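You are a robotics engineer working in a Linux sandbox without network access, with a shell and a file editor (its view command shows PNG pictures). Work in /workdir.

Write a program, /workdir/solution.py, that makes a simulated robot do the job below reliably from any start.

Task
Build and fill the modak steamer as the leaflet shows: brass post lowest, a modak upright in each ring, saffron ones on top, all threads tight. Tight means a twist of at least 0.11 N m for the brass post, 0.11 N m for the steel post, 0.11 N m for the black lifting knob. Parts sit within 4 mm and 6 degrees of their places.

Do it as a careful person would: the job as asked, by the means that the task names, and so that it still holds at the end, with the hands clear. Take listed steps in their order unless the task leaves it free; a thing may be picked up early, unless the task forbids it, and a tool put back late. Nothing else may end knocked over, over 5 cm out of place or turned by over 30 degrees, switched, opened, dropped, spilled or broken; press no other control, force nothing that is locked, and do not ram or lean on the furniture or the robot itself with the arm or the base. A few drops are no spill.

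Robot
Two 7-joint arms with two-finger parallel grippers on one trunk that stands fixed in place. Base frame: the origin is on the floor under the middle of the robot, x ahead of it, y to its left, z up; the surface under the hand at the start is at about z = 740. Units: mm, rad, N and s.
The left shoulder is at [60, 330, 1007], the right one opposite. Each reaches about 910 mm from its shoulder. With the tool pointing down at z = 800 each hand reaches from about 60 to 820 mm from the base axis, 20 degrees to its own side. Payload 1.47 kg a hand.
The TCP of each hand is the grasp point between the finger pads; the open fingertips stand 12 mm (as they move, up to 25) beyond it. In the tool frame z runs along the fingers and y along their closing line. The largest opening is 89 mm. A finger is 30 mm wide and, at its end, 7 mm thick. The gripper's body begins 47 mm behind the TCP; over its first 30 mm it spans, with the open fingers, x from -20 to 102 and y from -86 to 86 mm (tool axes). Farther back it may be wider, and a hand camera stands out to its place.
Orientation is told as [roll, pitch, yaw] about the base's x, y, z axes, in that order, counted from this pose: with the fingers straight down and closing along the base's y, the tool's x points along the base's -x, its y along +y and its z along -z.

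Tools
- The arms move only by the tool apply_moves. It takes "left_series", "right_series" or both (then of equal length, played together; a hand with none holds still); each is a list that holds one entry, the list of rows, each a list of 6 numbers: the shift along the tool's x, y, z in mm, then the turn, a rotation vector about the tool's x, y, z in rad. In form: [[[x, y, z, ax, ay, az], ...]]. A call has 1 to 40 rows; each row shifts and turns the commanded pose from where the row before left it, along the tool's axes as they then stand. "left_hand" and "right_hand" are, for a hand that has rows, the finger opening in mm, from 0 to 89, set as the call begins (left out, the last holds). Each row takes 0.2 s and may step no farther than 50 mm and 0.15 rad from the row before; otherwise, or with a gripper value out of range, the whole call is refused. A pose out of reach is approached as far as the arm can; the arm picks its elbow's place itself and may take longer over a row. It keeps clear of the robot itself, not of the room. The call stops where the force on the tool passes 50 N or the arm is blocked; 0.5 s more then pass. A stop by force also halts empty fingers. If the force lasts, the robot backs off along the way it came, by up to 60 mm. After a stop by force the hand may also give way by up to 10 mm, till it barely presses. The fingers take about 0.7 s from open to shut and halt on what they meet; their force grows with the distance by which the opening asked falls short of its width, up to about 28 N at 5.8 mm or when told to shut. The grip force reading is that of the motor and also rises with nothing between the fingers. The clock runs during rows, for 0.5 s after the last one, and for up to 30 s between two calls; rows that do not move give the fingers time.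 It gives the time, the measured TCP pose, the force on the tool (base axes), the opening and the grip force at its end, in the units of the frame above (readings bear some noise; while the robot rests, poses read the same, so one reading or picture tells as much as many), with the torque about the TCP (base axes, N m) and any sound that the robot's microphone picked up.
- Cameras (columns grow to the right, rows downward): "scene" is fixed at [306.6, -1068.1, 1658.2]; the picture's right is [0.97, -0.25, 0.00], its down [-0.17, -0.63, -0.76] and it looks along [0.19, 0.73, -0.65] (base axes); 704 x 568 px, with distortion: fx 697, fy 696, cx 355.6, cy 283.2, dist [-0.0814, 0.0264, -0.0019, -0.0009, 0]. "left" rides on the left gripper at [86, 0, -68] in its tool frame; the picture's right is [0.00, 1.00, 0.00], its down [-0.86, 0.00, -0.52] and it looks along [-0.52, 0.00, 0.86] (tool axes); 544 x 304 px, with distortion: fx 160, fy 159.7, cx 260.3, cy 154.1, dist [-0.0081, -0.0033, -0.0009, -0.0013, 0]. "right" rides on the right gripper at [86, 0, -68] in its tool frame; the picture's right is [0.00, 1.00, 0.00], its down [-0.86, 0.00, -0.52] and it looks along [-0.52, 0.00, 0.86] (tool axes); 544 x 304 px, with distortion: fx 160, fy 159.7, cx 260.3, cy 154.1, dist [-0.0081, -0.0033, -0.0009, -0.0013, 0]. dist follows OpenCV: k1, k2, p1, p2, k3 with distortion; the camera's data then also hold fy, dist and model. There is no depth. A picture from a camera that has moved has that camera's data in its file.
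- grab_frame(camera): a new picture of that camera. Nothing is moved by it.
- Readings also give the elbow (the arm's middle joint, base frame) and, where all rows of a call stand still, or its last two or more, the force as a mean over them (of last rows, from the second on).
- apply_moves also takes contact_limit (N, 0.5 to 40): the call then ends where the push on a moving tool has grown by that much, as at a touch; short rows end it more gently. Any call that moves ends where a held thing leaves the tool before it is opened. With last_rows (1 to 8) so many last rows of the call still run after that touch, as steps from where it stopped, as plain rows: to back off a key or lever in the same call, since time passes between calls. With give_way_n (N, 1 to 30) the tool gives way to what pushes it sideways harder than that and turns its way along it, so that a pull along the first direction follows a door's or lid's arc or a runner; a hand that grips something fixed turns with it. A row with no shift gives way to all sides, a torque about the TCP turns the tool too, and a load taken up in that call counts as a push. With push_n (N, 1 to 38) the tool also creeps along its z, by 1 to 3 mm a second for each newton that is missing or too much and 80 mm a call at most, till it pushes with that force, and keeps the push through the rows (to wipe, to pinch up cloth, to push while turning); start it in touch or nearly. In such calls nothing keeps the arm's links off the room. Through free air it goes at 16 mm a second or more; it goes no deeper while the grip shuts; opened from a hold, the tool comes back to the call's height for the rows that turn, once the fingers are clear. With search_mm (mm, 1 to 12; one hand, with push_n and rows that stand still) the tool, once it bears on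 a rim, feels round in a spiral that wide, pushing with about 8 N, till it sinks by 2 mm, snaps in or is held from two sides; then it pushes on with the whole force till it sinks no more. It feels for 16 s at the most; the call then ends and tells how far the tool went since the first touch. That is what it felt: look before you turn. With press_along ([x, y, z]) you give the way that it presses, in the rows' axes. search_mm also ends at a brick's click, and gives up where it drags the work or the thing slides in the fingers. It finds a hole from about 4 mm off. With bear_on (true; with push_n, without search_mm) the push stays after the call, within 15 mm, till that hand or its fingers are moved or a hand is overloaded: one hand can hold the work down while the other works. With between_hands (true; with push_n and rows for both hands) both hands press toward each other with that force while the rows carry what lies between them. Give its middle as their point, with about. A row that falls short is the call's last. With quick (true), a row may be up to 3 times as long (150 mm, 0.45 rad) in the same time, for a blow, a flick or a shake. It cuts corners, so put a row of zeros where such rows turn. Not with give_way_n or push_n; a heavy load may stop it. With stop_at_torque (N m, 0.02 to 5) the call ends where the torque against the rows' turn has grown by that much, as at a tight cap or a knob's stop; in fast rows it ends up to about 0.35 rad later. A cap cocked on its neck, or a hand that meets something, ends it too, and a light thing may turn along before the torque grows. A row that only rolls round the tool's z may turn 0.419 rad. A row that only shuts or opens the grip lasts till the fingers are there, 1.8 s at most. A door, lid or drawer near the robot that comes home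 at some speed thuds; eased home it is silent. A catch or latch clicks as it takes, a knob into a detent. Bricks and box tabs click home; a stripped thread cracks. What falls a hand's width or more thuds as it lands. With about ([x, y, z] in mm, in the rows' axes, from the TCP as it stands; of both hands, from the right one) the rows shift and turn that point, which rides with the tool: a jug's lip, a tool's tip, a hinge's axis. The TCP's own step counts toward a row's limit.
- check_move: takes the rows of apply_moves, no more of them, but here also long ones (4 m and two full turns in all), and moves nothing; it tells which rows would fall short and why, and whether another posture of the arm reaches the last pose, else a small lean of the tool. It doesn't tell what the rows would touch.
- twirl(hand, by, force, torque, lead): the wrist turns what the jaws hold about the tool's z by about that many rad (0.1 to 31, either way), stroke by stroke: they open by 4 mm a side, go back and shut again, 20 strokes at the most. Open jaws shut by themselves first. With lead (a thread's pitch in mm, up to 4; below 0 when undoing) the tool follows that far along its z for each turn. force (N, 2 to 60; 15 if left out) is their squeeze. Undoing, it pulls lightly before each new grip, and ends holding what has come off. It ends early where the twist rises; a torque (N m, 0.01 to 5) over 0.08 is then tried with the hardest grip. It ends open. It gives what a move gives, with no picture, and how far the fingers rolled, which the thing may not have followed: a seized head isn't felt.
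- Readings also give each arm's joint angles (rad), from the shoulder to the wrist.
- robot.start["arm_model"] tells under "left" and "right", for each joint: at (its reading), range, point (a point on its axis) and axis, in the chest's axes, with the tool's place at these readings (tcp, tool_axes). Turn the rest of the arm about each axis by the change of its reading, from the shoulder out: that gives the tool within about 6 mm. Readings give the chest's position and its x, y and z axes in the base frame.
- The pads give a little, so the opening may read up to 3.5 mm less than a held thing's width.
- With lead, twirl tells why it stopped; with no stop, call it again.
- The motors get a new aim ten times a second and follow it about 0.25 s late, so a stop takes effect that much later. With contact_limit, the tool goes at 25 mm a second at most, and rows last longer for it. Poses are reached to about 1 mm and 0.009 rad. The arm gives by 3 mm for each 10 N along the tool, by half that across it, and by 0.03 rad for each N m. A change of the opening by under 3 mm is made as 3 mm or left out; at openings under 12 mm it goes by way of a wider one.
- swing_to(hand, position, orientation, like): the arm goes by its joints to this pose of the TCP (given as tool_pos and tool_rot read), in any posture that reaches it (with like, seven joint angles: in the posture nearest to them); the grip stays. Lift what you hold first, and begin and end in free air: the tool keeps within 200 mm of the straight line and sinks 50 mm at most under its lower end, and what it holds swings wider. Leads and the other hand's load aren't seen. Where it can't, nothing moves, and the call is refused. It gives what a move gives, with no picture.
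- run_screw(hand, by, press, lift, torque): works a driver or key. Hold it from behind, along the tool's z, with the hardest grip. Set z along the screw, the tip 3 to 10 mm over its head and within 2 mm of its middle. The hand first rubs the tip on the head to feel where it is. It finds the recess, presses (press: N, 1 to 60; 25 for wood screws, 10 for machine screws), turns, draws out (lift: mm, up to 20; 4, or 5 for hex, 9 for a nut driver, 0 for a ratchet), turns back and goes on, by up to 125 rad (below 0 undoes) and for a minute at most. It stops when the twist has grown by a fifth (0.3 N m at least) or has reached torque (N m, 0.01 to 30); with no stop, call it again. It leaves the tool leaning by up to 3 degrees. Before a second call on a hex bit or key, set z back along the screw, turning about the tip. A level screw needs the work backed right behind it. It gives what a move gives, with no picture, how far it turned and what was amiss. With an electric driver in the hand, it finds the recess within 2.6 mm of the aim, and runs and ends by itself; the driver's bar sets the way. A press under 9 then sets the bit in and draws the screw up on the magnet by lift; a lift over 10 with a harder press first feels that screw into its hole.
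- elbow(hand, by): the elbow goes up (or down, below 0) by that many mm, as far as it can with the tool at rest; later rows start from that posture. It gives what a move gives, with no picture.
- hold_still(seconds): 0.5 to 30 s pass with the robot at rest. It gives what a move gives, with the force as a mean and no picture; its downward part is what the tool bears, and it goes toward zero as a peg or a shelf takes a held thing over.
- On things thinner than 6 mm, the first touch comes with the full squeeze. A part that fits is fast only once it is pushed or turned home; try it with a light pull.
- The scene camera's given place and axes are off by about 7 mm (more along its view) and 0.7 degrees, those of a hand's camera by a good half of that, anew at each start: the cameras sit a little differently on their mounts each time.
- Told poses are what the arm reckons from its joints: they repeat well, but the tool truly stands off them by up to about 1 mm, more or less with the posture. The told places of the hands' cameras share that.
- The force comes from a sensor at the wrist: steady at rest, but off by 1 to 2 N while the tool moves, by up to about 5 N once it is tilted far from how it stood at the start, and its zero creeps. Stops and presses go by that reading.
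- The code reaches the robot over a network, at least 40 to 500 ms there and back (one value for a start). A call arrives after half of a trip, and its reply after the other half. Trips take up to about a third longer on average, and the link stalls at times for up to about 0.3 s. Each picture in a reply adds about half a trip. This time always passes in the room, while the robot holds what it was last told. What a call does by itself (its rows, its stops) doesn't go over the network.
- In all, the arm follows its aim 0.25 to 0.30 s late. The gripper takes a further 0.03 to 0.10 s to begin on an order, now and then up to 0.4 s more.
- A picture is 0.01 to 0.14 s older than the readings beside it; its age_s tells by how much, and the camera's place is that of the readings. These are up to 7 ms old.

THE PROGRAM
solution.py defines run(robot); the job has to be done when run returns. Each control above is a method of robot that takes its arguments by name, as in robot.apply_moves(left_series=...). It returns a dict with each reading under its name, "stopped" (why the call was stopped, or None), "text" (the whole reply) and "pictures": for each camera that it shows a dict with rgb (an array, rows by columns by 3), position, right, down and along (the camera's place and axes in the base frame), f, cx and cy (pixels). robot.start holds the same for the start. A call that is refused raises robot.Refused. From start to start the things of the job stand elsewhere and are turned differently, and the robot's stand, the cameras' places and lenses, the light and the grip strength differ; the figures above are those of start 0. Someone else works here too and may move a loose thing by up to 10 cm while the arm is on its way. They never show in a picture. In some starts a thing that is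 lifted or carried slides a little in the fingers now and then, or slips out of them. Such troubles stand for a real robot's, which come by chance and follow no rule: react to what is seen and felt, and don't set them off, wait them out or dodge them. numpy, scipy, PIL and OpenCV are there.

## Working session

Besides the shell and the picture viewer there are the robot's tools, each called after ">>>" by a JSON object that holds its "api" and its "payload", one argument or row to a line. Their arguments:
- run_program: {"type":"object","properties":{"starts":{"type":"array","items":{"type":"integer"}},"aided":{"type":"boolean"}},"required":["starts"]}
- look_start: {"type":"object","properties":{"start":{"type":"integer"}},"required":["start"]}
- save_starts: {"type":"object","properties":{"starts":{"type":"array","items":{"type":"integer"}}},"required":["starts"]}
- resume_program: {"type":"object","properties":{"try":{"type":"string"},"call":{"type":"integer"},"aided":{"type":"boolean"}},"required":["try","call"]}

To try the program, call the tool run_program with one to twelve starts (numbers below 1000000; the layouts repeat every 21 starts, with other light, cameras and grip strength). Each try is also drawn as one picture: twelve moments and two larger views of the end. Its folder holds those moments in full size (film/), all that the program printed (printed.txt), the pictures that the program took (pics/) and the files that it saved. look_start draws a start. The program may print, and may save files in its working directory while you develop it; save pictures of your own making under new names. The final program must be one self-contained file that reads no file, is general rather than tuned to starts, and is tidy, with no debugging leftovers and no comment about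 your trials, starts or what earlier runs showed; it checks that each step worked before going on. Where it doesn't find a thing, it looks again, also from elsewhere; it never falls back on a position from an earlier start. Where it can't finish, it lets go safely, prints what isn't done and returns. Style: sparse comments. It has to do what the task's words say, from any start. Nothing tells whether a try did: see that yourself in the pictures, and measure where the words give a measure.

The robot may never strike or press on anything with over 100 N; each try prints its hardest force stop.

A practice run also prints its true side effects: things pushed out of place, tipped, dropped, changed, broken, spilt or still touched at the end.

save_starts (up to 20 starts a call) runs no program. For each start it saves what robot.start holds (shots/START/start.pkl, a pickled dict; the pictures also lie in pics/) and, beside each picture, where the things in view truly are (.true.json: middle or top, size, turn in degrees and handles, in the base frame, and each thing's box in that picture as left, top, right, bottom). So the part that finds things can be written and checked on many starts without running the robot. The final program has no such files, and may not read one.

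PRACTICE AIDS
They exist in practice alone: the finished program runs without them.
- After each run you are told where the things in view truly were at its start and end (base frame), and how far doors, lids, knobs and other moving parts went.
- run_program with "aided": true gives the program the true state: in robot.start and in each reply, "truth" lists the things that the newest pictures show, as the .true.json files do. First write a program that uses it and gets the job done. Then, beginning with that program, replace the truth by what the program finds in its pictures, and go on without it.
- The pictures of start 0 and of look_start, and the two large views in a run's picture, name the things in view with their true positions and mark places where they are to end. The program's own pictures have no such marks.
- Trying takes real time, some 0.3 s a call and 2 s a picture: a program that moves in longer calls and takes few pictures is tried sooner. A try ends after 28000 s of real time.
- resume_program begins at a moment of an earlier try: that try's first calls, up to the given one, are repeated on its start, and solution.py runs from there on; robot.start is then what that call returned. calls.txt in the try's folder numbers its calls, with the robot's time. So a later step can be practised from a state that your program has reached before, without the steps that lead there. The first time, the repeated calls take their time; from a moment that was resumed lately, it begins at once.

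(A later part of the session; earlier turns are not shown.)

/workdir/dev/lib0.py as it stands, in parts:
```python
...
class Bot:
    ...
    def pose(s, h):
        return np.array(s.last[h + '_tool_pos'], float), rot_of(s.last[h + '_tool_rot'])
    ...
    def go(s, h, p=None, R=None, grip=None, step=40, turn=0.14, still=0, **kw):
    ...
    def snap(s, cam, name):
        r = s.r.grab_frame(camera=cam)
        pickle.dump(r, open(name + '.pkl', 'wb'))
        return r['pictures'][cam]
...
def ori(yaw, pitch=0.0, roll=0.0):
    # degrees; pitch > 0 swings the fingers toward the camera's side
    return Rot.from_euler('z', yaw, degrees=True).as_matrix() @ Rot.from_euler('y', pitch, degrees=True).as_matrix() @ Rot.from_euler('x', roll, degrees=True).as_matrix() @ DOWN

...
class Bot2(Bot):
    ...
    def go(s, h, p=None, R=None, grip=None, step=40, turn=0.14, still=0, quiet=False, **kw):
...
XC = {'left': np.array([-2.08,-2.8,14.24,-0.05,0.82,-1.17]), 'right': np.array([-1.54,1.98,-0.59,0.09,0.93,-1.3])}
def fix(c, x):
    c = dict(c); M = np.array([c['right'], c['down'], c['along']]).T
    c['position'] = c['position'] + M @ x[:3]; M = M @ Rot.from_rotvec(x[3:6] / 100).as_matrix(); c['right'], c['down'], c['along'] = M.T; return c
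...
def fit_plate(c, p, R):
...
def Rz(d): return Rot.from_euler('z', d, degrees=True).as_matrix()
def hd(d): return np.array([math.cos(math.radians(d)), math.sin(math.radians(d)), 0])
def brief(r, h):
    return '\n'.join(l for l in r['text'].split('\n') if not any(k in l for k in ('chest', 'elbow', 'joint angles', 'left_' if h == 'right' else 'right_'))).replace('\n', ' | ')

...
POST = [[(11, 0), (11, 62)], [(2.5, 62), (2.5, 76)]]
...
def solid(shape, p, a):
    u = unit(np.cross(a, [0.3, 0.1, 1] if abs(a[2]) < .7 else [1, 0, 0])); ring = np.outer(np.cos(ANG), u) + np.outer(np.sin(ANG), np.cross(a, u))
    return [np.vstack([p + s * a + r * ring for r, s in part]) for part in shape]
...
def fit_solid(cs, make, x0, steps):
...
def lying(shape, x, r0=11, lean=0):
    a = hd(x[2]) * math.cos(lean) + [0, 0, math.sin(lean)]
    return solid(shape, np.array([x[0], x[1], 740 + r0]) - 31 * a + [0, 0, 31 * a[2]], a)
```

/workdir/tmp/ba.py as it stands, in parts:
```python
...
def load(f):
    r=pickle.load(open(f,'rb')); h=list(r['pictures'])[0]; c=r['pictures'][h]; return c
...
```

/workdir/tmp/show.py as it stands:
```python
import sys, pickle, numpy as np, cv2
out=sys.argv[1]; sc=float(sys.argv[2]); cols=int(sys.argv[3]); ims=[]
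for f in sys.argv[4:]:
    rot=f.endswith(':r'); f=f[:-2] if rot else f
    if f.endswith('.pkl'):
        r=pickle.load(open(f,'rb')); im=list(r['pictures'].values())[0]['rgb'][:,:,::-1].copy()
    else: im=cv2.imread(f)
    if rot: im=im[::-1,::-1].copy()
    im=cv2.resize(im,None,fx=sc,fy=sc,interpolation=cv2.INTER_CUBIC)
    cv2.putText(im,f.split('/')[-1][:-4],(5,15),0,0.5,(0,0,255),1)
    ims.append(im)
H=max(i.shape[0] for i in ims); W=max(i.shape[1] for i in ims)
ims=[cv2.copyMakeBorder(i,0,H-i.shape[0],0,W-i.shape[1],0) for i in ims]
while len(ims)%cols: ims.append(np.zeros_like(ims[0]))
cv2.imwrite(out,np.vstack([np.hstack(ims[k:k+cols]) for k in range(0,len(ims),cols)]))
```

```bash
cd /workdir; d=runs/007_start0; head -17 $d/printed.txt | cut -c1-170; tail -2 $d/calls.txt; python3 tmp/show.py tmp/a.png 1 3 $d/q{0,1,2,3,4,5,7,9,11}.pkl:r
```

```text
r [ 713.3 -211.1  820.4] e [-0.4  0.4  0.4] [-0.  -0.4  0. ] F [-0.1, -0.3, 0.2] T [0.05, -0.02, 0.0] w 39.7 0.1 q7 2.19/2.18
r [ 713.9 -211.6  766. ] e [ 0.2 -0.1  0. ] [ 0.1 -0.1  0. ] F [0.0, -0.1, 0.3] T [0.01, 0.01, 0.01] w 39.7 0.1 q7 2.20/2.21
r [ 713.9 -211.6  766.1] e [0.  0.  0.1] [-0.1  0.   0. ] F [-0.1, -0.3, 0.3] T [0.06, -0.01, 0.01] w 21.6 28.1 q7 2.20/2.20
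r [ 714.3 -211.6  840. ] e [ 0.6 -0.1  0. ] [ 0.1 -0.  -0. ] F [-0.1, -0.3, -0.3] T [0.04, -0.01, 0.0] w 21.6 27.8 q7 2.18/2.18
STOP stopped in row 7 (right hand): the force on the tool changed by as much as was asked; the commanded pose now lies on the row's line, as far along as the tool got
r [ 540.  -560.3  766.2] e [ 0.  -0.3  6.2] [0. 0. 0.] F [-0.4, -0.3, 0.5] T [0.03, -0.03, 0.0] w 21.6 27.8 q7 2.01/2.02
r [ 540.  -560.3  766.2] e [0. 0. 0.] [0. 0. 0.] F [-0.3, -0.3, 0.5] T [0.05, -0.05, 0.01] w 39.7 0.1 q7 2.01/2.01
r [ 539.  -559.5  830.2] e [-1.   0.5  0.2] [0. 0. 0.] F [-0.4, -0.2, 0.4] T [0.03, -0.05, 0.0] w 39.7 0.0 q7 1.94/1.94
[ 539.21468038 -556.91124907   65.6118788 ] 149.0144500732422
r [ 544.5 -546.5  819. ] e [ 0.4 -0.3 -0.2] [-0.   0.2 -0.4] F [-2.5, -1.6, 0.3] T [0.19, -0.26, 0.17] w 39.7 0.0 q7 2.50/2.50
r [ 545.1 -546.   769.3] e [1.  0.2 0.1] [ 0.1 -0.   0. ] F [-2.6, -1.5, 0.2] T [0.16, -0.26, 0.18] w 39.7 0.1 q7 2.56/2.56
r [ 544.6 -546.8  769.3] e [-0.5 -0.8  0. ] [0. 0. 0.] F [-2.6, -1.3, 0.3] T [0.16, -0.26, 0.19] w 22.1 27.5 q7 2.56/2.56
r [ 543.9 -545.4  838.7] e [-0.2  0.8 -0.5] [0. 0. 0.] F [-2.5, -1.3, -0.6] T [0.14, -0.25, 0.18] w 22.1 27.8 q7 2.47/2.47
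r [ 532.  -576.7  833.4] e [-0.5 -0.1  0.6] [-0.3 -0.3  0.2] F [2.0, 1.2, -0.2] T [-0.19, 0.24, 0.14] w 22.1 28.3 q7 1.41/1.38
r [ 532.7 -575.4  790.6] e [ 0.2  1.2 -0.2] [0.  0.1 0.1] F [1.9, 1.1, -0.2] T [-0.18, 0.23, 0.14] w 22.1 28.2 q7 1.37/1.38
STOP stopped in row 8 (right hand): the force on the tool changed by as much as was asked; the commanded pose now lies on the row's line, as far along as the tool got
r [ 532.7 -576.6  785.3] e [ 0.2 -0.   8.5] [0. 0. 0.] F [2.2, 1.3, 0.4] T [-0.18, 0.23, 0.14] w 22.1 27.9 q7 1.37/1.36
66 113.7 s apply_moves
67 113.7 s grab_frame
```

View /workdir/tmp/a.png

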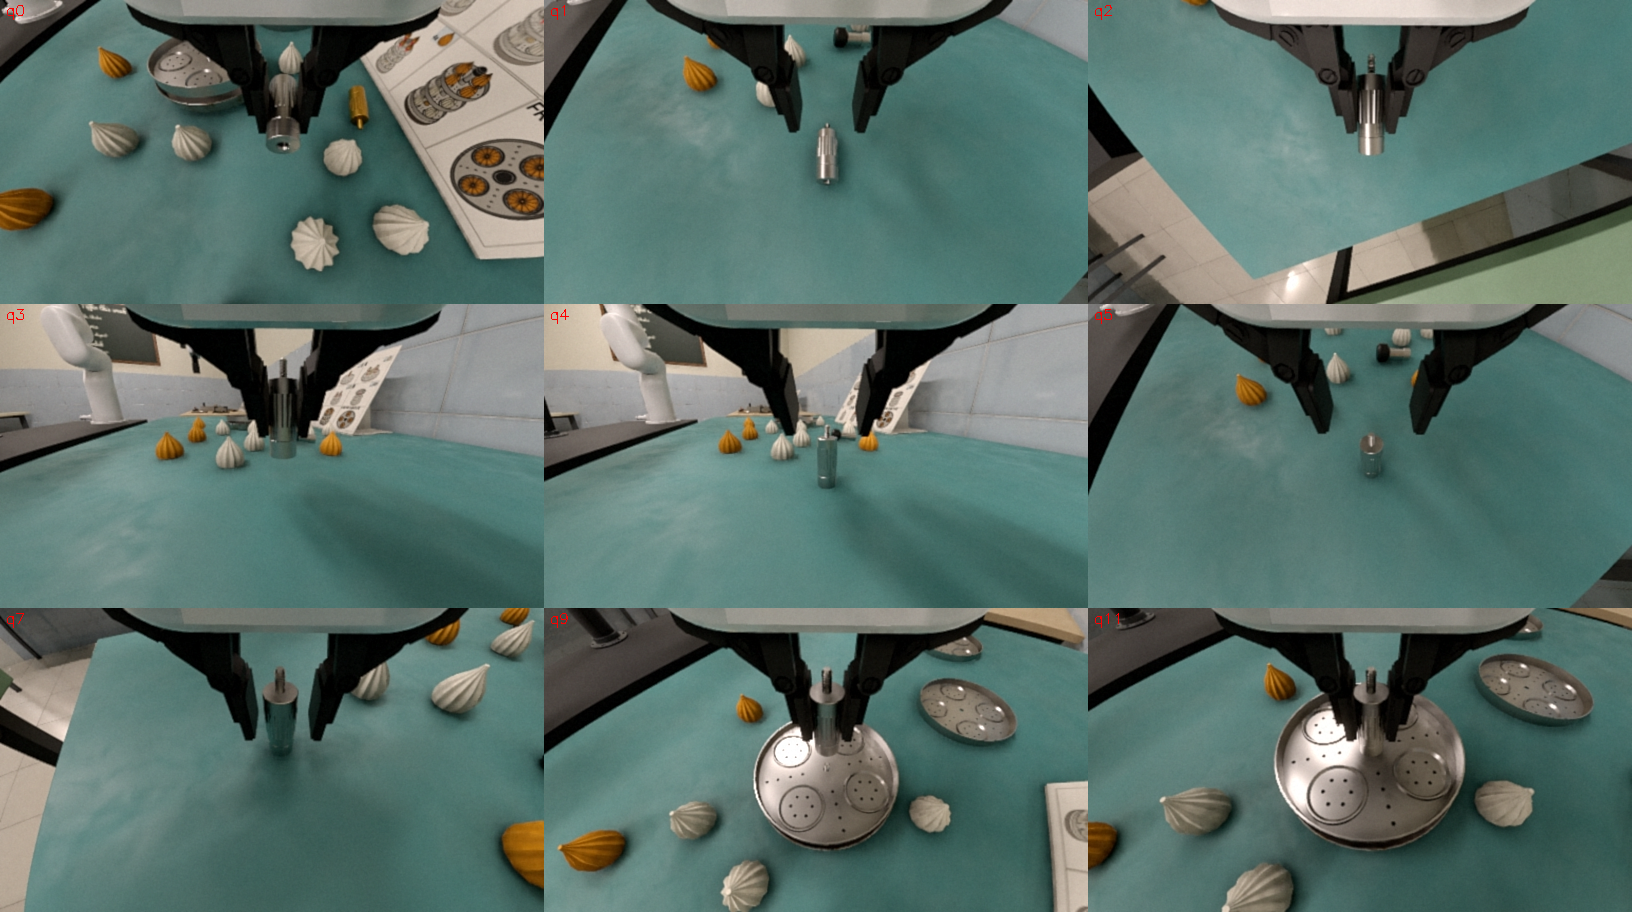

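```bash
cd /workdir; cat > dev/e5.py <<'E'
def run(robot):
    b = Bot2(robot); h = 'right'; UP = np.array([0, 0, 1.])
    b.last = robot.hold_still(seconds=0.5)
    def plate(nm):
        p, R, n = fit_plate(fix(b.snap(h, nm), XC[h]), np.array([620, -50, 773.5]), Rz(-90)); print('plate', p.round(2), Rot.from_matrix(R).as_euler('xyz', degrees=True).round(2), n)
    for k in range(5):
        b.last = robot.twirl(hand=h, by=4, torque=0.18, lead=0.8)
        print(brief(b.last, h)); print([k for k in b.last if 'left' not in k and 'right' not in k])
        try: plate('t%d' % k)
        except Exception as e: print(e)
E
cat dev/lib0.py dev/e5.py > solution.py
```

```text
(no output)
```

>>> {"api": "resume_program", "payload": {
  "try": "runs/007_start0",
  "call": 67
}}

```text
start 0: the program ran to its end; ended at 213 s after 11 calls; force stops 0; side effects: none; picture: runs/008_start0/film.png
truly, at the start (base frame, mm): steamer base middle [620.0, -50.0, 763.0], turned -90.0 degrees; steamer plate middle [507.0, 173.0, 747.0], turned -123.0 degrees; white modak middle [519.0, -171.0, 761.0], turned -167.0 degrees; white modak middle [734.0, -297.0, 761.0], turned -178.0 degrees; white modak middle [564.0, -367.0, 761.0], turned 107.0 degrees; white modak middle [611.0, -184.0, 761.0], turned 165.0 degrees; steamer plate middle [696.0, 435.0, 747.0], turned -34.0 degrees; white modak middle [745.0, -29.0, 761.0], turned 79.0 degrees; white modak middle [509.0, -440.0, 761.0], turned -174.0 degrees; white modak middle [812.0, -293.0, 761.0], turned -104.0 degrees; white modak middle [781.0, -218.0, 761.0], turned 0.0 degrees; steamer plate middle [760.0, 190.0, 747.0], turned -65.0 degrees; saffron modak middle [455.0, -246.0, 761.0], turned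 47.0 degrees; saffron modak middle [420.0, -364.0, 761.0], turned -63.0 degrees; saffron modak middle [689.0, -449.0, 761.0], turned -5.0 degrees; saffron modak middle [449.0, -12.0, 761.0], turned -53.0 degrees
truly, at the end (base frame, mm): steamer base middle [621.0, -50.0, 763.0], turned -90.0 degrees; steamer plate middle [621.0, -51.0, 779.0], turned -91.0 degrees; white modak middle [519.0, -171.0, 761.0], turned -167.0 degrees; white modak middle [734.0, -297.0, 761.0], turned -178.0 degrees; white modak middle [564.0, -367.0, 761.0], turned 107.0 degrees; white modak middle [611.0, -184.0, 761.0], turned 165.0 degrees; white modak middle [745.0, -29.0, 761.0], turned 79.0 degrees; white modak middle [509.0, -440.0, 761.0], turned -174.0 degrees; white modak middle [812.0, -293.0, 761.0], turned -104.0 degrees; white modak middle [781.0, -218.0, 761.0], turned 0.0 degrees; steamer plate middle [760.0, 190.0, 747.0], turned -65.0 degrees; saffron modak middle [455.0, -246.0, 761.0], turned 47.0 degrees; saffron modak middle [420.0, -364.0, 761.0], turned -63.0 degrees; saffron modak middle [689.0, -449.0, 761.0], turned -5.0 degrees; saffron modak middle [449.0, -12.0, 761.0], turned -53.0 degrees; brass post middle [825.0, -145.0, 751.0], turned -105.0 degrees
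t: 132.9 | right_tool_pos: [620.8, -49.5, 825.7] | right_tool_rot: [-0.002, -0.006, 1.255] | right_force: [-0.8, -0.3, 0.4] | right_mean force: [-0.77, -0.24, 0.47] | right_torque: [0.04, -0.12, 0.01] | right_grip_width: 32.8 | right_grasp_force: 0.1 | fingers rolled: 3.997 | strokes: 3
['stopped', 'text', 't', 'chest position', 'chest axes', 'fingers rolled', 'strokes', 'pictures']
plate [619.33 -50.04 774.01] [ -0.46  -0.27 -89.92] 29
t: 158.8 | right_tool_pos: [620.2, -49.4, 825.7] | right_tool_rot: [-0.004, -0.004, -2.737] | right_force: [-0.9, -0.3, 0.1] | right_mean force: [-0.83, -0.32, 0.13] | right_torque: [0.04, -0.13, 0.0] | right_grip_width: 32.8 | right_grasp_force: 0.1 | fingers rolled: 3.997 | strokes: 3
['stopped', 'text', 't', 'chest position', 'chest axes', 'fingers rolled', 'strokes', 'pictures']
plate [621.17 -49.03 774.09] [ 7.000e-02 -3.700e-01 -8.996e+01] 27
t: 177.4 | right_tool_pos: [621.0, -49.8, 825.6] | right_tool_rot: [0.0, -0.002, 2.712] | right_force: [-0.9, -0.6, 0.1] | right_mean force: [-0.89, -0.51, 0.09] | right_torque: [0.08, -0.13, 0.0] | right_grip_width: 32.8 | right_grasp_force: 0.0 | fingers rolled: 3.997 | strokes: 3
['stopped', 'text', 't', 'chest position', 'chest axes', 'fingers rolled', 'strokes', 'pictures']
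plate [621.07 -49.54 773.98] [ -0.29  -0.5  -90.01] 27
t: 195.3 | right_tool_pos: [621.1, -49.4, 825.7] | right_tool_rot: [0.009, -0.005, 1.873] | right_force: [-1.0, -0.4, 0.2] | right_mean force: [-1.01, -0.43, 0.25] | right_torque: [0.06, -0.15, 0.0] | right_grip_width: 32.8 | right_grasp_force: 0.0 | fingers rolled: 3.997 | strokes: 3
['stopped', 'text', 't', 'chest position', 'chest axes', 'fingers rolled', 'strokes', 'pictures']
plate [620.65 -50.03 774.17] [ -0.28  -0.43 -89.92] 29
t: 212.7 | right_tool_pos: [621.2, -49.5, 825.7] | right_tool_rot: [0.002, 0.009, 1.032] | right_force: [-0.9, -0.5, 0.3] | right_mean force: [-1.01, -0.52, 0.25] | right_torque: [0.07, -0.14, 0.01] | right_grip_width: 32.8 | right_grasp_force: 0.1 | fingers rolled: 3.997 | strokes: 2
['stopped', 'text', 't', 'chest position', 'chest axes', 'fingers rolled', 'strokes', 'pictures']
plate [620.33 -49.79 774.21] [ -0.47   0.11 -90.03] 26
```

```bash
cd /workdir; cat > tmp/crop.py <<'E'
import sys, pickle, numpy as np, cv2
x0,y0,x1,y1,sc,cols=[int(a) for a in sys.argv[1].split(',')]; ims=[]
for f in sys.argv[2:]:
    im=list(pickle.load(open(f,'rb'))['pictures'].values())[0]['rgb'][::-1,::-1,::-1] if f.endswith('pkl') else cv2.imread(f)[::-1,::-1]
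    im=cv2.resize(im[y0:y1,x0:x1].copy(),None,fx=sc,fy=sc,interpolation=cv2.INTER_CUBIC)
    cv2.putText(im,f.split('/')[-1][:-4],(5,15),0,0.5,(0,0,255),1); ims.append(im)
while len(ims)%cols: ims.append(np.zeros_like(ims[0]))
cv2.imwrite('tmp/a.png',np.vstack([np.hstack(ims[k:k+cols]) for k in range(0,len(ims),cols)]))
E
python3 tmp/crop.py 255,45,310,185,4,8 runs/007_start0/q{10,11}.pkl runs/008_start0/t{0,1,2,3,4}.pkl runs/007_start0/q9.pkl; tail -3 runs/008_start0/calls.txt
```

```text
76 195.4 s grab_frame
77 212.7 s twirl
78 212.8 s grab_frame
```

View /workdir/tmp/a.png

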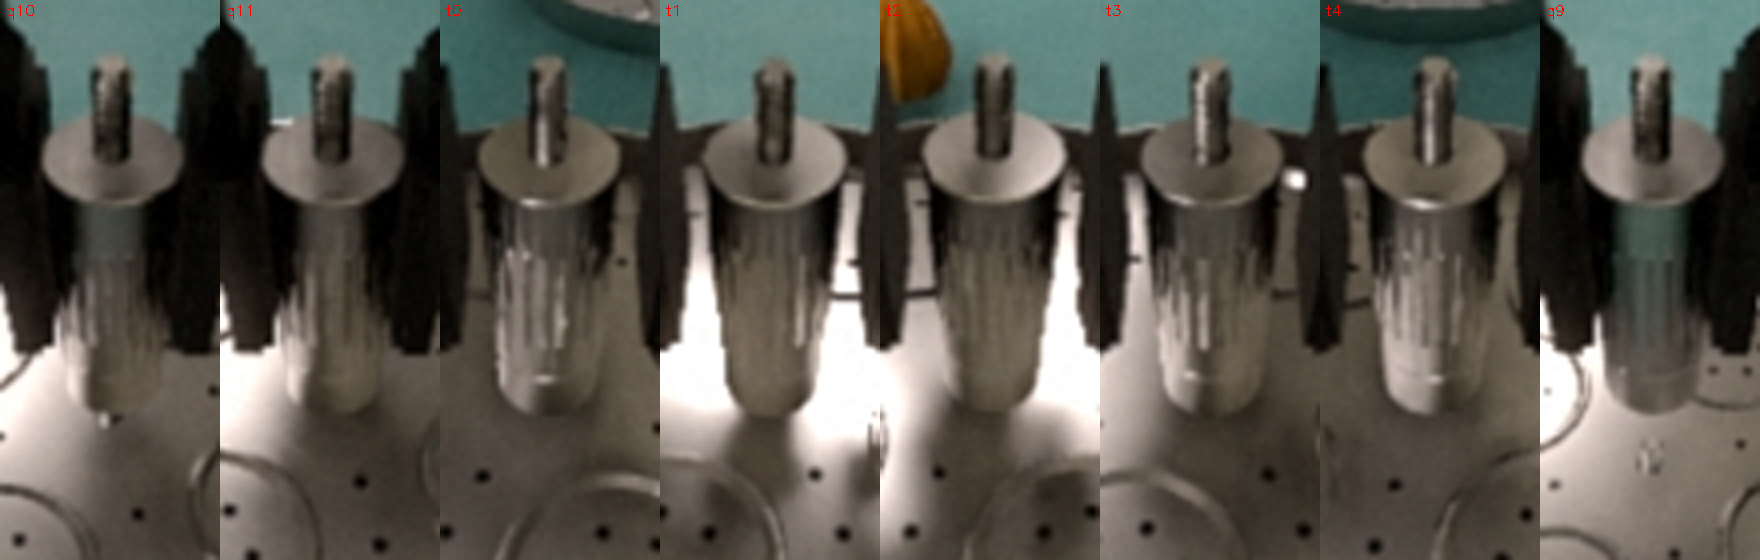

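```bash
cd /workdir; cat > dev/e6.py <<'E'
def run(robot):
    b = Bot2(robot); h = 'right'; UP = np.array([0, 0, 1.])
    b.last = robot.hold_still(seconds=0.5)
    def plate(nm):
        p, R, n = fit_plate(fix(b.snap(h, nm), XC[h]), np.array([620, -50, 773.5]), Rz(-90)); print('plate', p.round(2), Rot.from_matrix(R).as_euler('xyz', degrees=True).round(2), n)
    def mv(rows, **kw):
        b.last = robot.apply_moves(right_series=[rows], **kw); print(brief(b.last, h).replace('right_', '')[:400])
    mv([[0.] * 6] * 5, push_n=8)
    for k in range(3):
        mv([[0.] * 6] * 4, right_hand=32)
        mv([[0, 0, 0, 0, 0, -.4]] * 10)
        mv([[0.] * 6] * 4, right_hand=0)
        mv([[0, 0, 0, 0, 0, .2]] * 20, push_n=8, stop_at_torque=0.15)
        plate('t%d' % k)
E
cat dev/lib0.py dev/e6.py > solution.py
```

```text
(no output)
```

>>> {"api": "resume_program", "payload": {
  "try": "runs/007_start0",
  "call": 67
}}

```text
start 0: the program ran to its end; ended at 150 s after 17 calls; force stops 0; side effects: steamer post is still touched; picture: runs/009_start0/film.png
truly, at the start (base frame, mm): steamer base middle [620.0, -50.0, 763.0], turned -90.0 degrees; steamer plate middle [507.0, 173.0, 747.0], turned -123.0 degrees; white modak middle [519.0, -171.0, 761.0], turned -167.0 degrees; white modak middle [734.0, -297.0, 761.0], turned -178.0 degrees; white modak middle [564.0, -367.0, 761.0], turned 107.0 degrees; white modak middle [611.0, -184.0, 761.0], turned 165.0 degrees; steamer plate middle [696.0, 435.0, 747.0], turned -34.0 degrees; white modak middle [745.0, -29.0, 761.0], turned 79.0 degrees; white modak middle [509.0, -440.0, 761.0], turned -174.0 degrees; white modak middle [812.0, -293.0, 761.0], turned -104.0 degrees; white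 modak middle [781.0, -218.0, 761.0], turned 0.0 degrees; steamer plate middle [760.0, 190.0, 747.0], turned -65.0 degrees; saffron modak middle [455.0, -246.0, 761.0], turned 47.0 degrees; saffron modak middle [420.0, -364.0, 761.0], turned -63.0 degrees; saffron modak middle [689.0, -449.0, 761.0], turned -5.0 degrees; saffron modak middle [449.0, -12.0, 761.0], turned -53.0 degrees
truly, at the end (base frame, mm): steamer base middle [621.0, -50.0, 763.0], turned -90.0 degrees; steamer plate middle [621.0, -49.0, 779.0], turned -90.0 degrees; white modak middle [519.0, -171.0, 761.0], turned -167.0 degrees; white modak middle [734.0, -297.0, 761.0], turned -178.0 degrees; white modak middle [564.0, -367.0, 761.0], turned 107.0 degrees; white modak middle [611.0, -184.0, 761.0], turned 165.0 degrees; steamer plate middle [696.0, 435.0, 747.0], turned -34.0 degrees; white modak middle [745.0, -29.0, 761.0], turned 79.0 degrees; white modak middle [509.0, -440.0, 761.0], turned -174.0 degrees; white modak middle [812.0, -293.0, 761.0], turned -104.0 degrees; white modak middle [781.0, -218.0, 761.0], turned 0.0 degrees; steamer plate middle [760.0, 190.0, 747.0], turned -65.0 degrees; saffron modak middle [455.0, -246.0, 761.0], turned 47.0 degrees; saffron modak middle [420.0, -364.0, 761.0], turned -63.0 degrees; saffron modak middle [689.0, -449.0, 761.0], turned -5.0 degrees; saffron modak middle [449.0, -12.0, 761.0], turned -53.0 degrees
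turn about the tool's z of: [5.934, -1.047]
t: 127.8 | tool_pos: [621.1, -49.5, 817.0] | tool_rot: [-0.005, 0.0, 2.092] | force: [-3.0, -1.2, 7.3] | torque: [0.0, 0.02, 0.03] | grip_width: 22.1 | grasp_force: 28.0 | right joints allow a turn about the tool's z of: [1.92, -5.061]
plate [620.72 -48.11 774.21] [ -0.3   -0.21 -89.39] 29
t: 130.2 | tool_pos: [621.1, -49.9, 817.0] | tool_rot: [-0.003, -0.002, 2.089] | force: [-0.7, -0.2, 0.4] | mean force: [-0.89, -0.2, 0.5] | torque: [0.03, -0.1, 0.01] | grip_width: 31.7 | grasp_force: 0.0 | right joints allow a turn about the tool's z of: [1.92, -5.061]
t: 132.8 | tool_pos: [619.9, -49.1, 812.6] | tool_rot: [0.007, 0.0, -0.182] | force: [-0.8, -0.1, 0.5] | torque: [0.01, -0.13, 0.01] | grip_width: 31.7 | grasp_force: 0.0 | right joints allow a turn about the tool's z of: [5.934, -1.047]
t: 134.4 | tool_pos: [619.7, -48.9, 812.5] | tool_rot: [0.008, 0.002, -0.191] | force: [-0.7, -0.1, 0.5] | mean force: [-0.64, -0.11, 0.41] | torque: [0.03, -0.13, 0.01] | grip_width: 22.1 | grasp_force: 27.5 | right joints allow a turn about the tool's z of: [5.934, -1.047]
t: 139.0 | tool_pos: [621.6, -50.4, 811.9] | tool_rot: [-0.005, 0.004, 2.093] | force: [-1.8, -2.8, 8.7] | torque: [-0.05, 0.04, 0.04] | grip_width: 22.1 | grasp_force: 28.2 | right joints allow a turn about the tool's z of: [1.92, -5.061]
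plate [620.89 -47.97 774.03] [ -0.31  -0.38 -89.63] 30
t: 141.4 | tool_pos: [621.5, -50.4, 811.9] | tool_rot: [-0.005, 0.004, 2.093] | force: [-0.7, -0.3, 0.3] | mean force: [-0.75, -0.24, 0.42] | torque: [0.04, -0.11, 0.01] | grip_width: 32.0 | grasp_force: 0.1 | right joints allow a turn about the tool's z of: [1.92, -5.061]
t: 144.0 | tool_pos: [619.8, -50.0, 806.1] | tool_rot: [0.004, 0.002, -0.189] | force: [-1.0, -0.2, 0.2] | torque: [0.04, -0.15, 0.0] | grip_width: 32.0 | grasp_force: 0.0 | right joints allow a turn about the tool's z of: [5.934, -1.047]
t: 145.6 | tool_pos: [619.7, -49.9, 806.0] | tool_rot: [0.002, 0.003, -0.19] | force: [-0.9, -0.5, 0.4] | mean force: [-0.89, -0.23, 0.38] | torque: [0.01, -0.13, 0.01] | grip_width: 21.6 | grasp_force: 27.9 | right joints allow a turn about the tool's z of: [5.934, -1.047]
t: 150.2 | tool_pos: [622.0, -50.4, 803.6] | tool_rot: [-0.005, 0.001, 2.092] | force: [-0.8, -2.2, 7.6] | torque: [-0.07, -0.03, 0.05] | grip_width: 21.6 | grasp_force: 27.7 | right joints allow a turn about the tool's z of: [1.92, -5.061]
plate [621.14 -48.12 774.  ] [ -0.37  -0.35 -89.93] 28
```

```bash
cd /workdir; head -5 runs/009_start0/printed.txt | cut -c1-330; python3 tmp/crop.py 245,10,320,185,3,8 runs/007_start0/q11.pkl runs/009_start0/t{0,1,2}.pkl
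```

```text
t: 116.4 | tool_pos: [620.0, -49.3, 825.6] | tool_rot: [0.0, 0.003, 2.097] | force: [-3.8, -2.6, 8.3] | mean force: [-3.0, -1.98, 6.4] | torque: [-0.03, 0.12, 0.03] | grip_width: 22.1 | grasp_force: 27.9 | right joints allow a turn about the tool's z of: [1.92, -5.061]
t: 118.9 | tool_pos: [619.8, -49.3, 825.7] | tool_rot: [-0.002, 0.003, 2.095] | force: [-0.8, -0.2, 0.4] | mean force: [-0.74, -0.23, 0.48] | torque: [0.03, -0.11, 0.01] | grip_width: 31.7 | grasp_force: 0.0 | right joints allow a turn about the tool's z of: [1.92, -5.061]
t: 121.6 | tool_pos: [619.9, -49.9, 820.9] | tool_rot: [0.005, 0.004, -0.189] | force: [-0.8, -0.2, 0.3] | torque: [0.03, -0.12, 0.0] | grip_width: 31.7 | grasp_force: 0.1 | right joints allow a turn about the tool's z of: [5.934, -1.047]
t: 123.2 | tool_pos: [619.6, -49.8, 820.9] | tool_rot: [0.003, -0.003, -0.189] | force: [-1.7, 0.0, 0.5] | mean force: [-1.18, -0.04, 0.49] | torque: [0.08, -0.08, 0.01] | grip_width: 22.1 | grasp_force: 27.7 | right joints allow a turn about the tool's z of: [5.934, -1.047]
t: 127.8 | tool_pos: [621.1, -49.5, 817.0] | tool_rot: [-0.005, 0.0, 2.092] | force: [-3.0, -1.2, 7.3] | torque: [0.0, 0.02, 0.03] | grip_width: 22.1 | grasp_force: 28.0 | right joints allow a turn about the tool's z of: [1.92, -5.061]
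```

View /workdir/tmp/a.png

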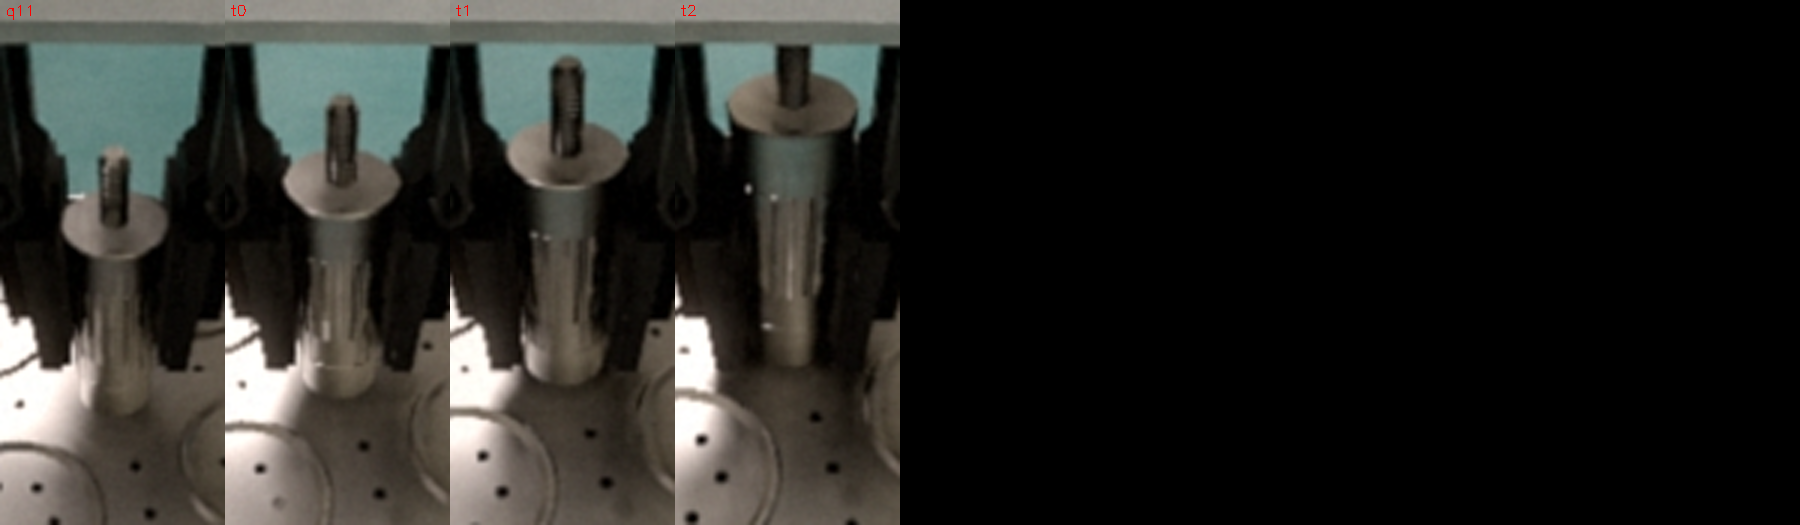

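```bash
cd /workdir; cat > dev/e7.py <<'E'
def run(robot):
    b = Bot2(robot); h = 'right'; UP = np.array([0, 0, 1.])
    b.last = robot.hold_still(seconds=0.5)
    def endgrip(P, A, th=45):
        t = math.radians(th); a = hd(A)
        return np.r_[P[:2], 742 + 20 * math.cos(t) + 15 * math.sin(t)] + a * (20 * math.sin(t) - 15 * math.cos(t)), ori(A, th)
    T, R = endgrip(np.array([825.5, -144.5]), 165)
    b.go(h, [600, -250, 900], ori(165), quiet=True)
    b.go(h, T + [-30, 0, 70], R, still=1)
    b.snap(h, 'r0')
    b.go(h, T + 30 * UP, R, still=1)
    b.go(h, T, step=5, contact_limit=4)
    b.go(h, grip=0, still=4)
    b.go(h, T + [-20, 0, 70], step=15, still=2)
    b.snap(h, 'r1')
    Q = np.array([540, -560, 0.])
    T, R = endgrip(Q, 335 - 180)
    b.go(h, [650, -500, 860], R)
    b.go(h, T + 70 * UP, R)
    b.go(h, T + 8 * UP, step=15, quiet=True)
    b.go(h, T - 5 * UP, step=2, contact_limit=3)
    b.go(h, grip=89, still=4)
    b.go(h, T + 70 * UP, quiet=True)
    b.go(h, Q + 830 * UP, ori(245), still=2, grip=40)
    x, f = fit_solid([fix(b.snap(h, 'q1'), XC[h])], lambda x: lying(POST, x), np.array([543, -554, 245.]), np.array([2, 2, 3.])); print(x, f)
    th = math.radians(48); a = hd(x[2])
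    T = np.r_[x[:2], 742 + 24 * math.cos(th) + 15 * math.sin(th)] + a * (4 + 24 * math.sin(th) - 15 * math.cos(th))
    b.go(h, T + 50 * UP, ori(x[2], 48), still=1)
    b.go(h, T, step=10, still=1)
    b.go(h, grip=0, still=4)
    b.go(h, T + 70 * UP, step=15, still=2)
    R0 = ori(x[2], 48); bot = R0.T @ (np.r_[x[:2], 751] - 31 * a - T)
    R1 = ori(65, -42)
    b.go(h, Q + 850 * UP, ori(155, 0), quiet=True)
    b.go(h, Q + 790 * UP - R1 @ bot, R1, still=2)
    b.go(h, Q + 748 * UP - R1 @ bot, step=10)
    b.go(h, Q + 734 * UP - R1 @ bot, step=1, contact_limit=3)
    b.go(h, grip=45, still=4)
    b.go(h, b.pose(h)[0] - 70 * R1[:, 2], step=15, still=1)
    b.go(h, Q + 850 * UP, ori(65), still=1, grip=60)
    x, f = fit_solid([fix(b.snap(h, 'q5'), XC[h])], lambda x: solid(POST, np.r_[x, 740], UP), Q[:2], np.array([2, 2.])); print(x, f)
    x = np.r_[x, 0]
    b.go(h, x + 850 * UP, ori(155), still=1)
    b.go(h, x + 791 * UP, step=10, still=1, grip=40)
    b.go(h, grip=0, still=4)
    b.go(h, grip=34, still=3)
    b.go(h, None, ori(65), still=1)
    b.go(h, grip=0, still=4)
    b.go(h, x + 870 * UP, step=15, still=2)
    b.go(h, [620, -50, 870], ori(120), still=2)
    b.go(h, [620, -50, 843], step=10, still=2)
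    b.snap(h, 'q10')
    b.go(h, [620, -50, 820], step=1, contact_limit=4)
    b.go(h, still=3)
    b.snap(h, 'q11')
    def plate(nm):
        p, R, n = fit_plate(fix(b.snap(h, nm), XC[h]), np.array([620, -50, 773.5]), Rz(-90)); print('plate', p.round(2), Rot.from_matrix(R).as_euler('xyz', degrees=True).round(2), n)
    for k in range(4):
        b.last = robot.twirl(hand=h, by=6, torque=0.18, lead=0.8)
        print(brief(b.last, h).replace('right_', ''))
        try: plate('t%d' % k)
        except Exception as e: print(e)
E
cat dev/lib0.py dev/e7.py > solution.py
```

```text
(no output)
```

>>> {"api": "resume_program", "payload": {
  "try": "runs/006_start0",
  "call": 23
}}

```text
start 0: the program ran to its end; ended at 189 s after 54 calls; force stops 0; side effects: none; picture: runs/010_start0/film.png
truly, at the start (base frame, mm): steamer base middle [620.0, -50.0, 763.0], turned -90.0 degrees; steamer plate middle [507.0, 173.0, 747.0], turned -123.0 degrees; white modak middle [519.0, -171.0, 761.0], turned -167.0 degrees; white modak middle [734.0, -297.0, 761.0], turned -178.0 degrees; white modak middle [564.0, -367.0, 761.0], turned 107.0 degrees; white modak middle [611.0, -184.0, 761.0], turned 165.0 degrees; steamer plate middle [696.0, 435.0, 747.0], turned -34.0 degrees; white modak middle [745.0, -29.0, 761.0], turned 79.0 degrees; white modak middle [509.0, -440.0, 761.0], turned -174.0 degrees; white modak middle [812.0, -293.0, 761.0], turned -104.0 degrees; white modak middle [781.0, -218.0, 761.0], turned 0.0 degrees; steamer plate middle [760.0, 190.0, 747.0], turned -65.0 degrees; saffron modak middle [455.0, -246.0, 761.0], turned 47.0 degrees; saffron modak middle [420.0, -364.0, 761.0], turned -63.0 degrees; saffron modak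 middle [689.0, -449.0, 761.0], turned -5.0 degrees; saffron modak middle [449.0, -12.0, 761.0], turned -53.0 degrees
truly, at the end (base frame, mm): steamer base middle [620.0, -50.0, 763.0], turned -90.0 degrees; steamer plate middle [620.0, -50.0, 779.0], turned -90.0 degrees; white modak middle [519.0, -171.0, 761.0], turned -167.0 degrees; white modak middle [734.0, -297.0, 761.0], turned -178.0 degrees; white modak middle [564.0, -367.0, 761.0], turned 107.0 degrees; white modak middle [611.0, -184.0, 761.0], turned 165.0 degrees; steamer plate middle [696.0, 435.0, 747.0], turned -34.0 degrees; white modak middle [745.0, -29.0, 761.0], turned 79.0 degrees; white modak middle [509.0, -440.0, 761.0], turned -174.0 degrees; white modak middle [812.0, -293.0, 761.0], turned -104.0 degrees; white modak middle [781.0, -218.0, 761.0], turned 0.0 degrees; steamer plate middle [760.0, 190.0, 747.0], turned -65.0 degrees; saffron modak middle [455.0, -246.0, 761.0], turned 47.0 degrees; saffron modak middle [420.0, -364.0, 761.0], turned -63.0 degrees; saffron modak middle [689.0, -449.0, 761.0], turned -5.0 degrees; saffron modak middle [449.0, -12.0, 761.0], turned -53.0 degrees
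-560.5  791.8] e [0.  0.2 0.6] [0. 0. 0.] F [-0.8, -0.2, 0.2] T [0.02, -0.14, 0.01] w 22.1 28.1 q7 2.50/2.50
r [ 539.7 -560.5  791.8] e [0. 0. 0.] [0. 0. 0.] F [-0.9, -0.1, 0.2] T [0.02, -0.13, 0.01] w 33.9 0.1 q7 2.50/2.50
r [ 540.4 -560.1  791.4] e [ 0.7  0.4 -0.4] [ 0.1  0.2 -0.2] F [-0.9, -0.3, 0.3] T [0.03, -0.13, 0.0] w 33.9 0.2 q7 -1.82/-1.81
r [ 540.3 -560.2  791.3] e [-0.1 -0.1 -0.1] [0. 0. 0.] F [-0.9, -0.4, 0.4] T [0.03, -0.11, 0.01] w 22.1 28.2 q7 -1.82/-1.82
r [ 539.6 -560.9  870.4] e [-0.5 -0.4  0.4] [0. 0. 0.] F [-0.8, -0.3, -0.3] T [0.04, -0.11, 0.0] w 22.1 27.4 q7 -1.80/-1.80
r [ 601.8 -168.8  871.2] e [ -18.2 -118.8    1.2] [  0.3  -0.3 -12.9] F [-0.7, -0.3, -0.1] T [0.03, -0.11, 0.01] w 22.1 28.0 q7 -1.74/-1.86
r [ 601.8 -165.7  870.7] e [ -18.2 -115.7   27.7] [ 0.1 -0.1 -0. ] F [-0.7, -0.3, -0.1] T [0.04, -0.1, 0.01] w 22.1 27.5 q7 -1.72/-0.82
r [596.6 -99.8 843.6] e [-23.4 -49.8  23.6] [ 0.8 -2.8 -0.1] F [-0.6, -0.3, -0.3] T [0.04, -0.08, 0.01] w 22.1 28.0 q7 -1.72/-1.69
r [596.6 -99.7 843.7] e [0.  0.1 0.1] [-0.  -0.   0.1] F [-0.5, -0.2, -0.3] T [0.03, -0.07, 0.01] w 22.1 28.6 q7 -1.72/-1.72
t: 181.4 | tool_pos: [596.5, -99.6, 841.0] | tool_rot: [-0.004, -0.059, 0.47] | force: [-0.6, -0.3, 0.2] | mean force: [-0.64, -0.4, 0.2] | torque: [0.03, -0.09, 0.01] | grip_width: 0.0 | grasp_force: 22.3 | fingers rolled: 4.538 | strokes: 2 | stopped: the grip shut on nothing
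plate [618.65 -49.   774.31] [ -0.17   0.25 -89.72] 30
t: 183.9 | tool_pos: [596.5, -99.6, 841.0] | tool_rot: [-0.004, -0.059, 0.47] | force: [-0.6, -0.3, 0.3] | mean force: [-0.6, -0.36, 0.24] | torque: [0.04, -0.08, 0.01] | grip_width: 0.0 | grasp_force: 22.7 | fingers rolled: 0.0 | strokes: 0 | stopped: the jaws are shut, and hold nothing
plate [618.62 -48.91 774.37] [ -0.19   0.24 -89.72] 29
t: 186.4 | tool_pos: [596.5, -99.6, 841.0] | tool_rot: [-0.004, -0.059, 0.47] | force: [-0.6, -0.4, 0.3] | mean force: [-0.58, -0.35, 0.25] | torque: [0.05, -0.09, 0.01] | grip_width: 0.0 | grasp_force: 22.4 | fingers rolled: 0.0 | strokes: 0 | stopped: the jaws are shut, and hold nothing
plate [618.65 -48.89 774.3 ] [ -0.2    0.27 -89.68] 29
t: 189.0 | tool_pos: [596.5, -99.6, 841.0] | tool_rot: [-0.004, -0.059, 0.47] | force: [-0.5, -0.3, 0.3] | mean force: [-0.54, -0.36, 0.27] | torque: [0.04, -0.07, 0.01] | grip_width: 0.0 | grasp_force: 22.4 | fingers rolled: 0.0 | strokes: 0 | stopped: the jaws are shut, and hold nothing
plate [618.64 -48.9  774.32] [ -0.21   0.29 -89.67] 29
```

```bash
cd /workdir; d=runs/010_start0; head -36 $d/printed.txt | cut -c1-140 | sed 's/ T \[.*\] w/ w/'; python3 -c "
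import pickle
" ; python3 tmp/show.py tmp/a.png 1 3 $d/{r0,r1,q1,q5,q10,t3}.pkl:r
```

```text
r [ 791.5 -142.7  836.7] e [-0.6  0.9 -0. ] [-0.2 -0.   0.1] F [1.8, 0.3, 0.3] w 88.8 0.1 q7 1.61/1.60
r [ 822.9 -143.7  797. ] e [ 0.8 -0.1  0.3] [ 0.3 -0.2  0.1] F [1.8, 0.4, 0.5] w 88.8 0.1 q7 1.56/1.56
r [ 821.8 -143.   767.6] e [-0.3  0.6  0.9] [0. 0. 0.] F [1.8, 0.4, 0.4] w 88.8 0.0 q7 1.61/1.61
r [ 821.8 -142.9  767.5] e [ 0.   0.1 -0.1] [0. 0. 0.] F [1.8, 0.4, 0.4] w 72.0 28.1 q7 1.61/1.61
r [ 801.7 -143.8  836.5] e [-0.4 -0.2 -0.2] [0. 0. 0.] F [1.9, 0.5, -0.4] w 72.0 27.9 q7 1.58/1.58
r [ 651.  -499.3  860.3] e [1.  0.7 0.3] [ 0.2  0.1 -0. ] F [1.1, 0.1, -0.3] w 72.0 27.3 q7 1.93/1.95
r [ 535.9 -558.2  837.4] e [-0.9  0.3  0.7] [-0.4 -0.  -0. ] F [1.3, 0.3, -0.5] w 72.0 27.9 q7 2.54/2.57
STOP stopped in row 7 (right hand): the force on the tool changed by as much as was asked; the commanded pose now lies on the row's line, as
r [ 536.6 -559.5  767.9] e [-0.2 -1.   6.2] [0. 0. 0.] F [1.0, 0.2, 0.7] w 72.0 28.0 q7 2.46/2.46
r [ 536.6 -559.5  767.9] e [0. 0. 0.] [ 0.   0.  -0.2] F [1.2, 0.1, 0.5] w 88.8 0.1 q7 2.46/2.46
r [ 540.  -559.3  830.2] e [0.  0.7 0.2] [ 0.1 -0.2  0. ] F [-0.5, -0.2, 0.3] w 40.0 0.1 q7 1.28/1.25
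[ 540.144397   -554.69840158  245.64751159] 79.81977081298828
r [ 535.6 -566.   819.2] e [ 0.3 -0.6 -0. ] [-0.1  0.2  0.1] F [2.2, 1.4, 0.4] w 40.0 0.0 q7 0.93/0.93
r [ 534.8 -565.7  768.6] e [-0.5 -0.3 -0.6] [0. 0. 0.] F [2.2, 1.3, 0.5] w 40.0 0.0 q7 0.90/0.91
r [ 534.8 -565.7  768.7] e [0.  0.  0.1] [0. 0. 0.] F [2.1, 1.3, 0.6] w 22.1 27.8 q7 0.90/0.91
r [ 535.6 -565.3  838.9] e [ 0.3  0.1 -0.3] [ 0.3 -0.2 -0.2] F [2.3, 1.2, -0.3] w 22.1 27.7 q7 0.96/0.94
r [ 532.7 -576.1  833. ] e [0.4 0.4 0.2] [0.1 0.2 0.2] F [1.7, 1.1, -0.1] w 22.1 27.8 q7 -2.01/-1.93
r [ 532.6 -576.2  790.9] e [0.3 0.3 0.1] [0. 0. 0.] F [1.3, 1.2, -0.1] w 22.1 28.0 q7 -2.06/-2.05
STOP stopped in row 13 (right hand): the force on the tool changed by as much as was asked; the commanded pose now lies on the row's line, a
r [ 533.1 -576.6  781.9] e [ 0.8 -0.1  5.1] [ 0.1 -0.  -0. ] F [1.5, 1.1, 0.9] w 22.1 28.0 q7 -2.06/-2.07
r [ 533.1 -576.6  781.9] e [0. 0. 0.] [-0.1  0.  -0.1] F [1.5, 1.3, 0.6] w 44.8 0.0 q7 -2.06/-2.06
r [ 515.1 -609.9  824.3] e [ 1.8  9.2 -9.6] [-0.3 -0.3 -0.3] F [1.7, 1.2, 0.4] w 44.8 0.1 q7 -2.01/-2.14
r [ 539.6 -559.2  850. ] e [-0.4  0.8  0. ] [ 0.2  0.2 -0.1] F [-0.7, -0.2, 0.6] w 60.0 0.1 q7 -1.77/-1.59
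[ 540.14998722 -560.54157209] 102.82930755615234
r [ 539.8 -559.1  849.6] e [-0.3  1.4 -0.4] [-0.5 -0.3  0.2] F [-0.7, -0.2, 0.4] w 60.0 0.0 q7 2.54/2.56
r [ 539.7 -560.7  791.2] e [-0.4 -0.2  0.2] [0. 0. 0.] F [-0.7, -0.1, 0.3] w 40.0 0.0 q7 2.50/2.50
r [ 539.7 -560.5  791.8] e [0.  0.2 0.6] [0. 0. 0.] F [-0.8, -0.2, 0.2] w 22.1 28.1 q7 2.50/2.50
r [ 539.7 -560.5  791.8] e [0. 0. 0.] [0. 0. 0.] F [-0.9, -0.1, 0.2] w 33.9 0.1 q7 2.50/2.50
r [ 540.4 -560.1  791.4] e [ 0.7  0.4 -0.4] [ 0.1  0.2 -0.2] F [-0.9, -0.3, 0.3] w 33.9 0.2 q7 -1.82/-1.81
r [ 540.3 -560.2  791.3] e [-0.1 -0.1 -0.1] [0. 0. 0.] F [-0.9, -0.4, 0.4] w 22.1 28.2 q7 -1.82/-1.82
r [ 539.6 -560.9  870.4] e [-0.5 -0.4  0.4] [0. 0. 0.] F [-0.8, -0.3, -0.3] w 22.1 27.4 q7 -1.80/-1.80
r [ 601.8 -168.8  871.2] e [ -18.2 -118.8    1.2] [  0.3  -0.3 -12.9] F [-0.7, -0.3, -0.1] w 22.1 28.0 q7 -1.74/-1.86
r [ 601.8 -165.7  870.7] e [ -18.2 -115.7   27.7] [ 0.1 -0.1 -0. ] F [-0.7, -0.3, -0.1] w 22.1 27.5 q7 -1.72/-0.82
r [596.6 -99.8 843.6] e [-23.4 -49.8  23.6] [ 0.8 -2.8 -0.1] F [-0.6, -0.3, -0.3] w 22.1 28.0 q7 -1.72/-1.69
r [596.6 -99.7 843.7] e [0.  0.1 0.1] [-0.  -0.   0.1] F [-0.5, -0.2, -0.3] w 22.1 28.6 q7 -1.72/-1.72
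t: 181.4 | tool_pos: [596.5, -99.6, 841.0] | tool_rot: [-0.004, -0.059, 0.47] | force: [-0.6, -0.3, 0.2] | mean force: [-0.64, -0.4, 0.2] | 
```

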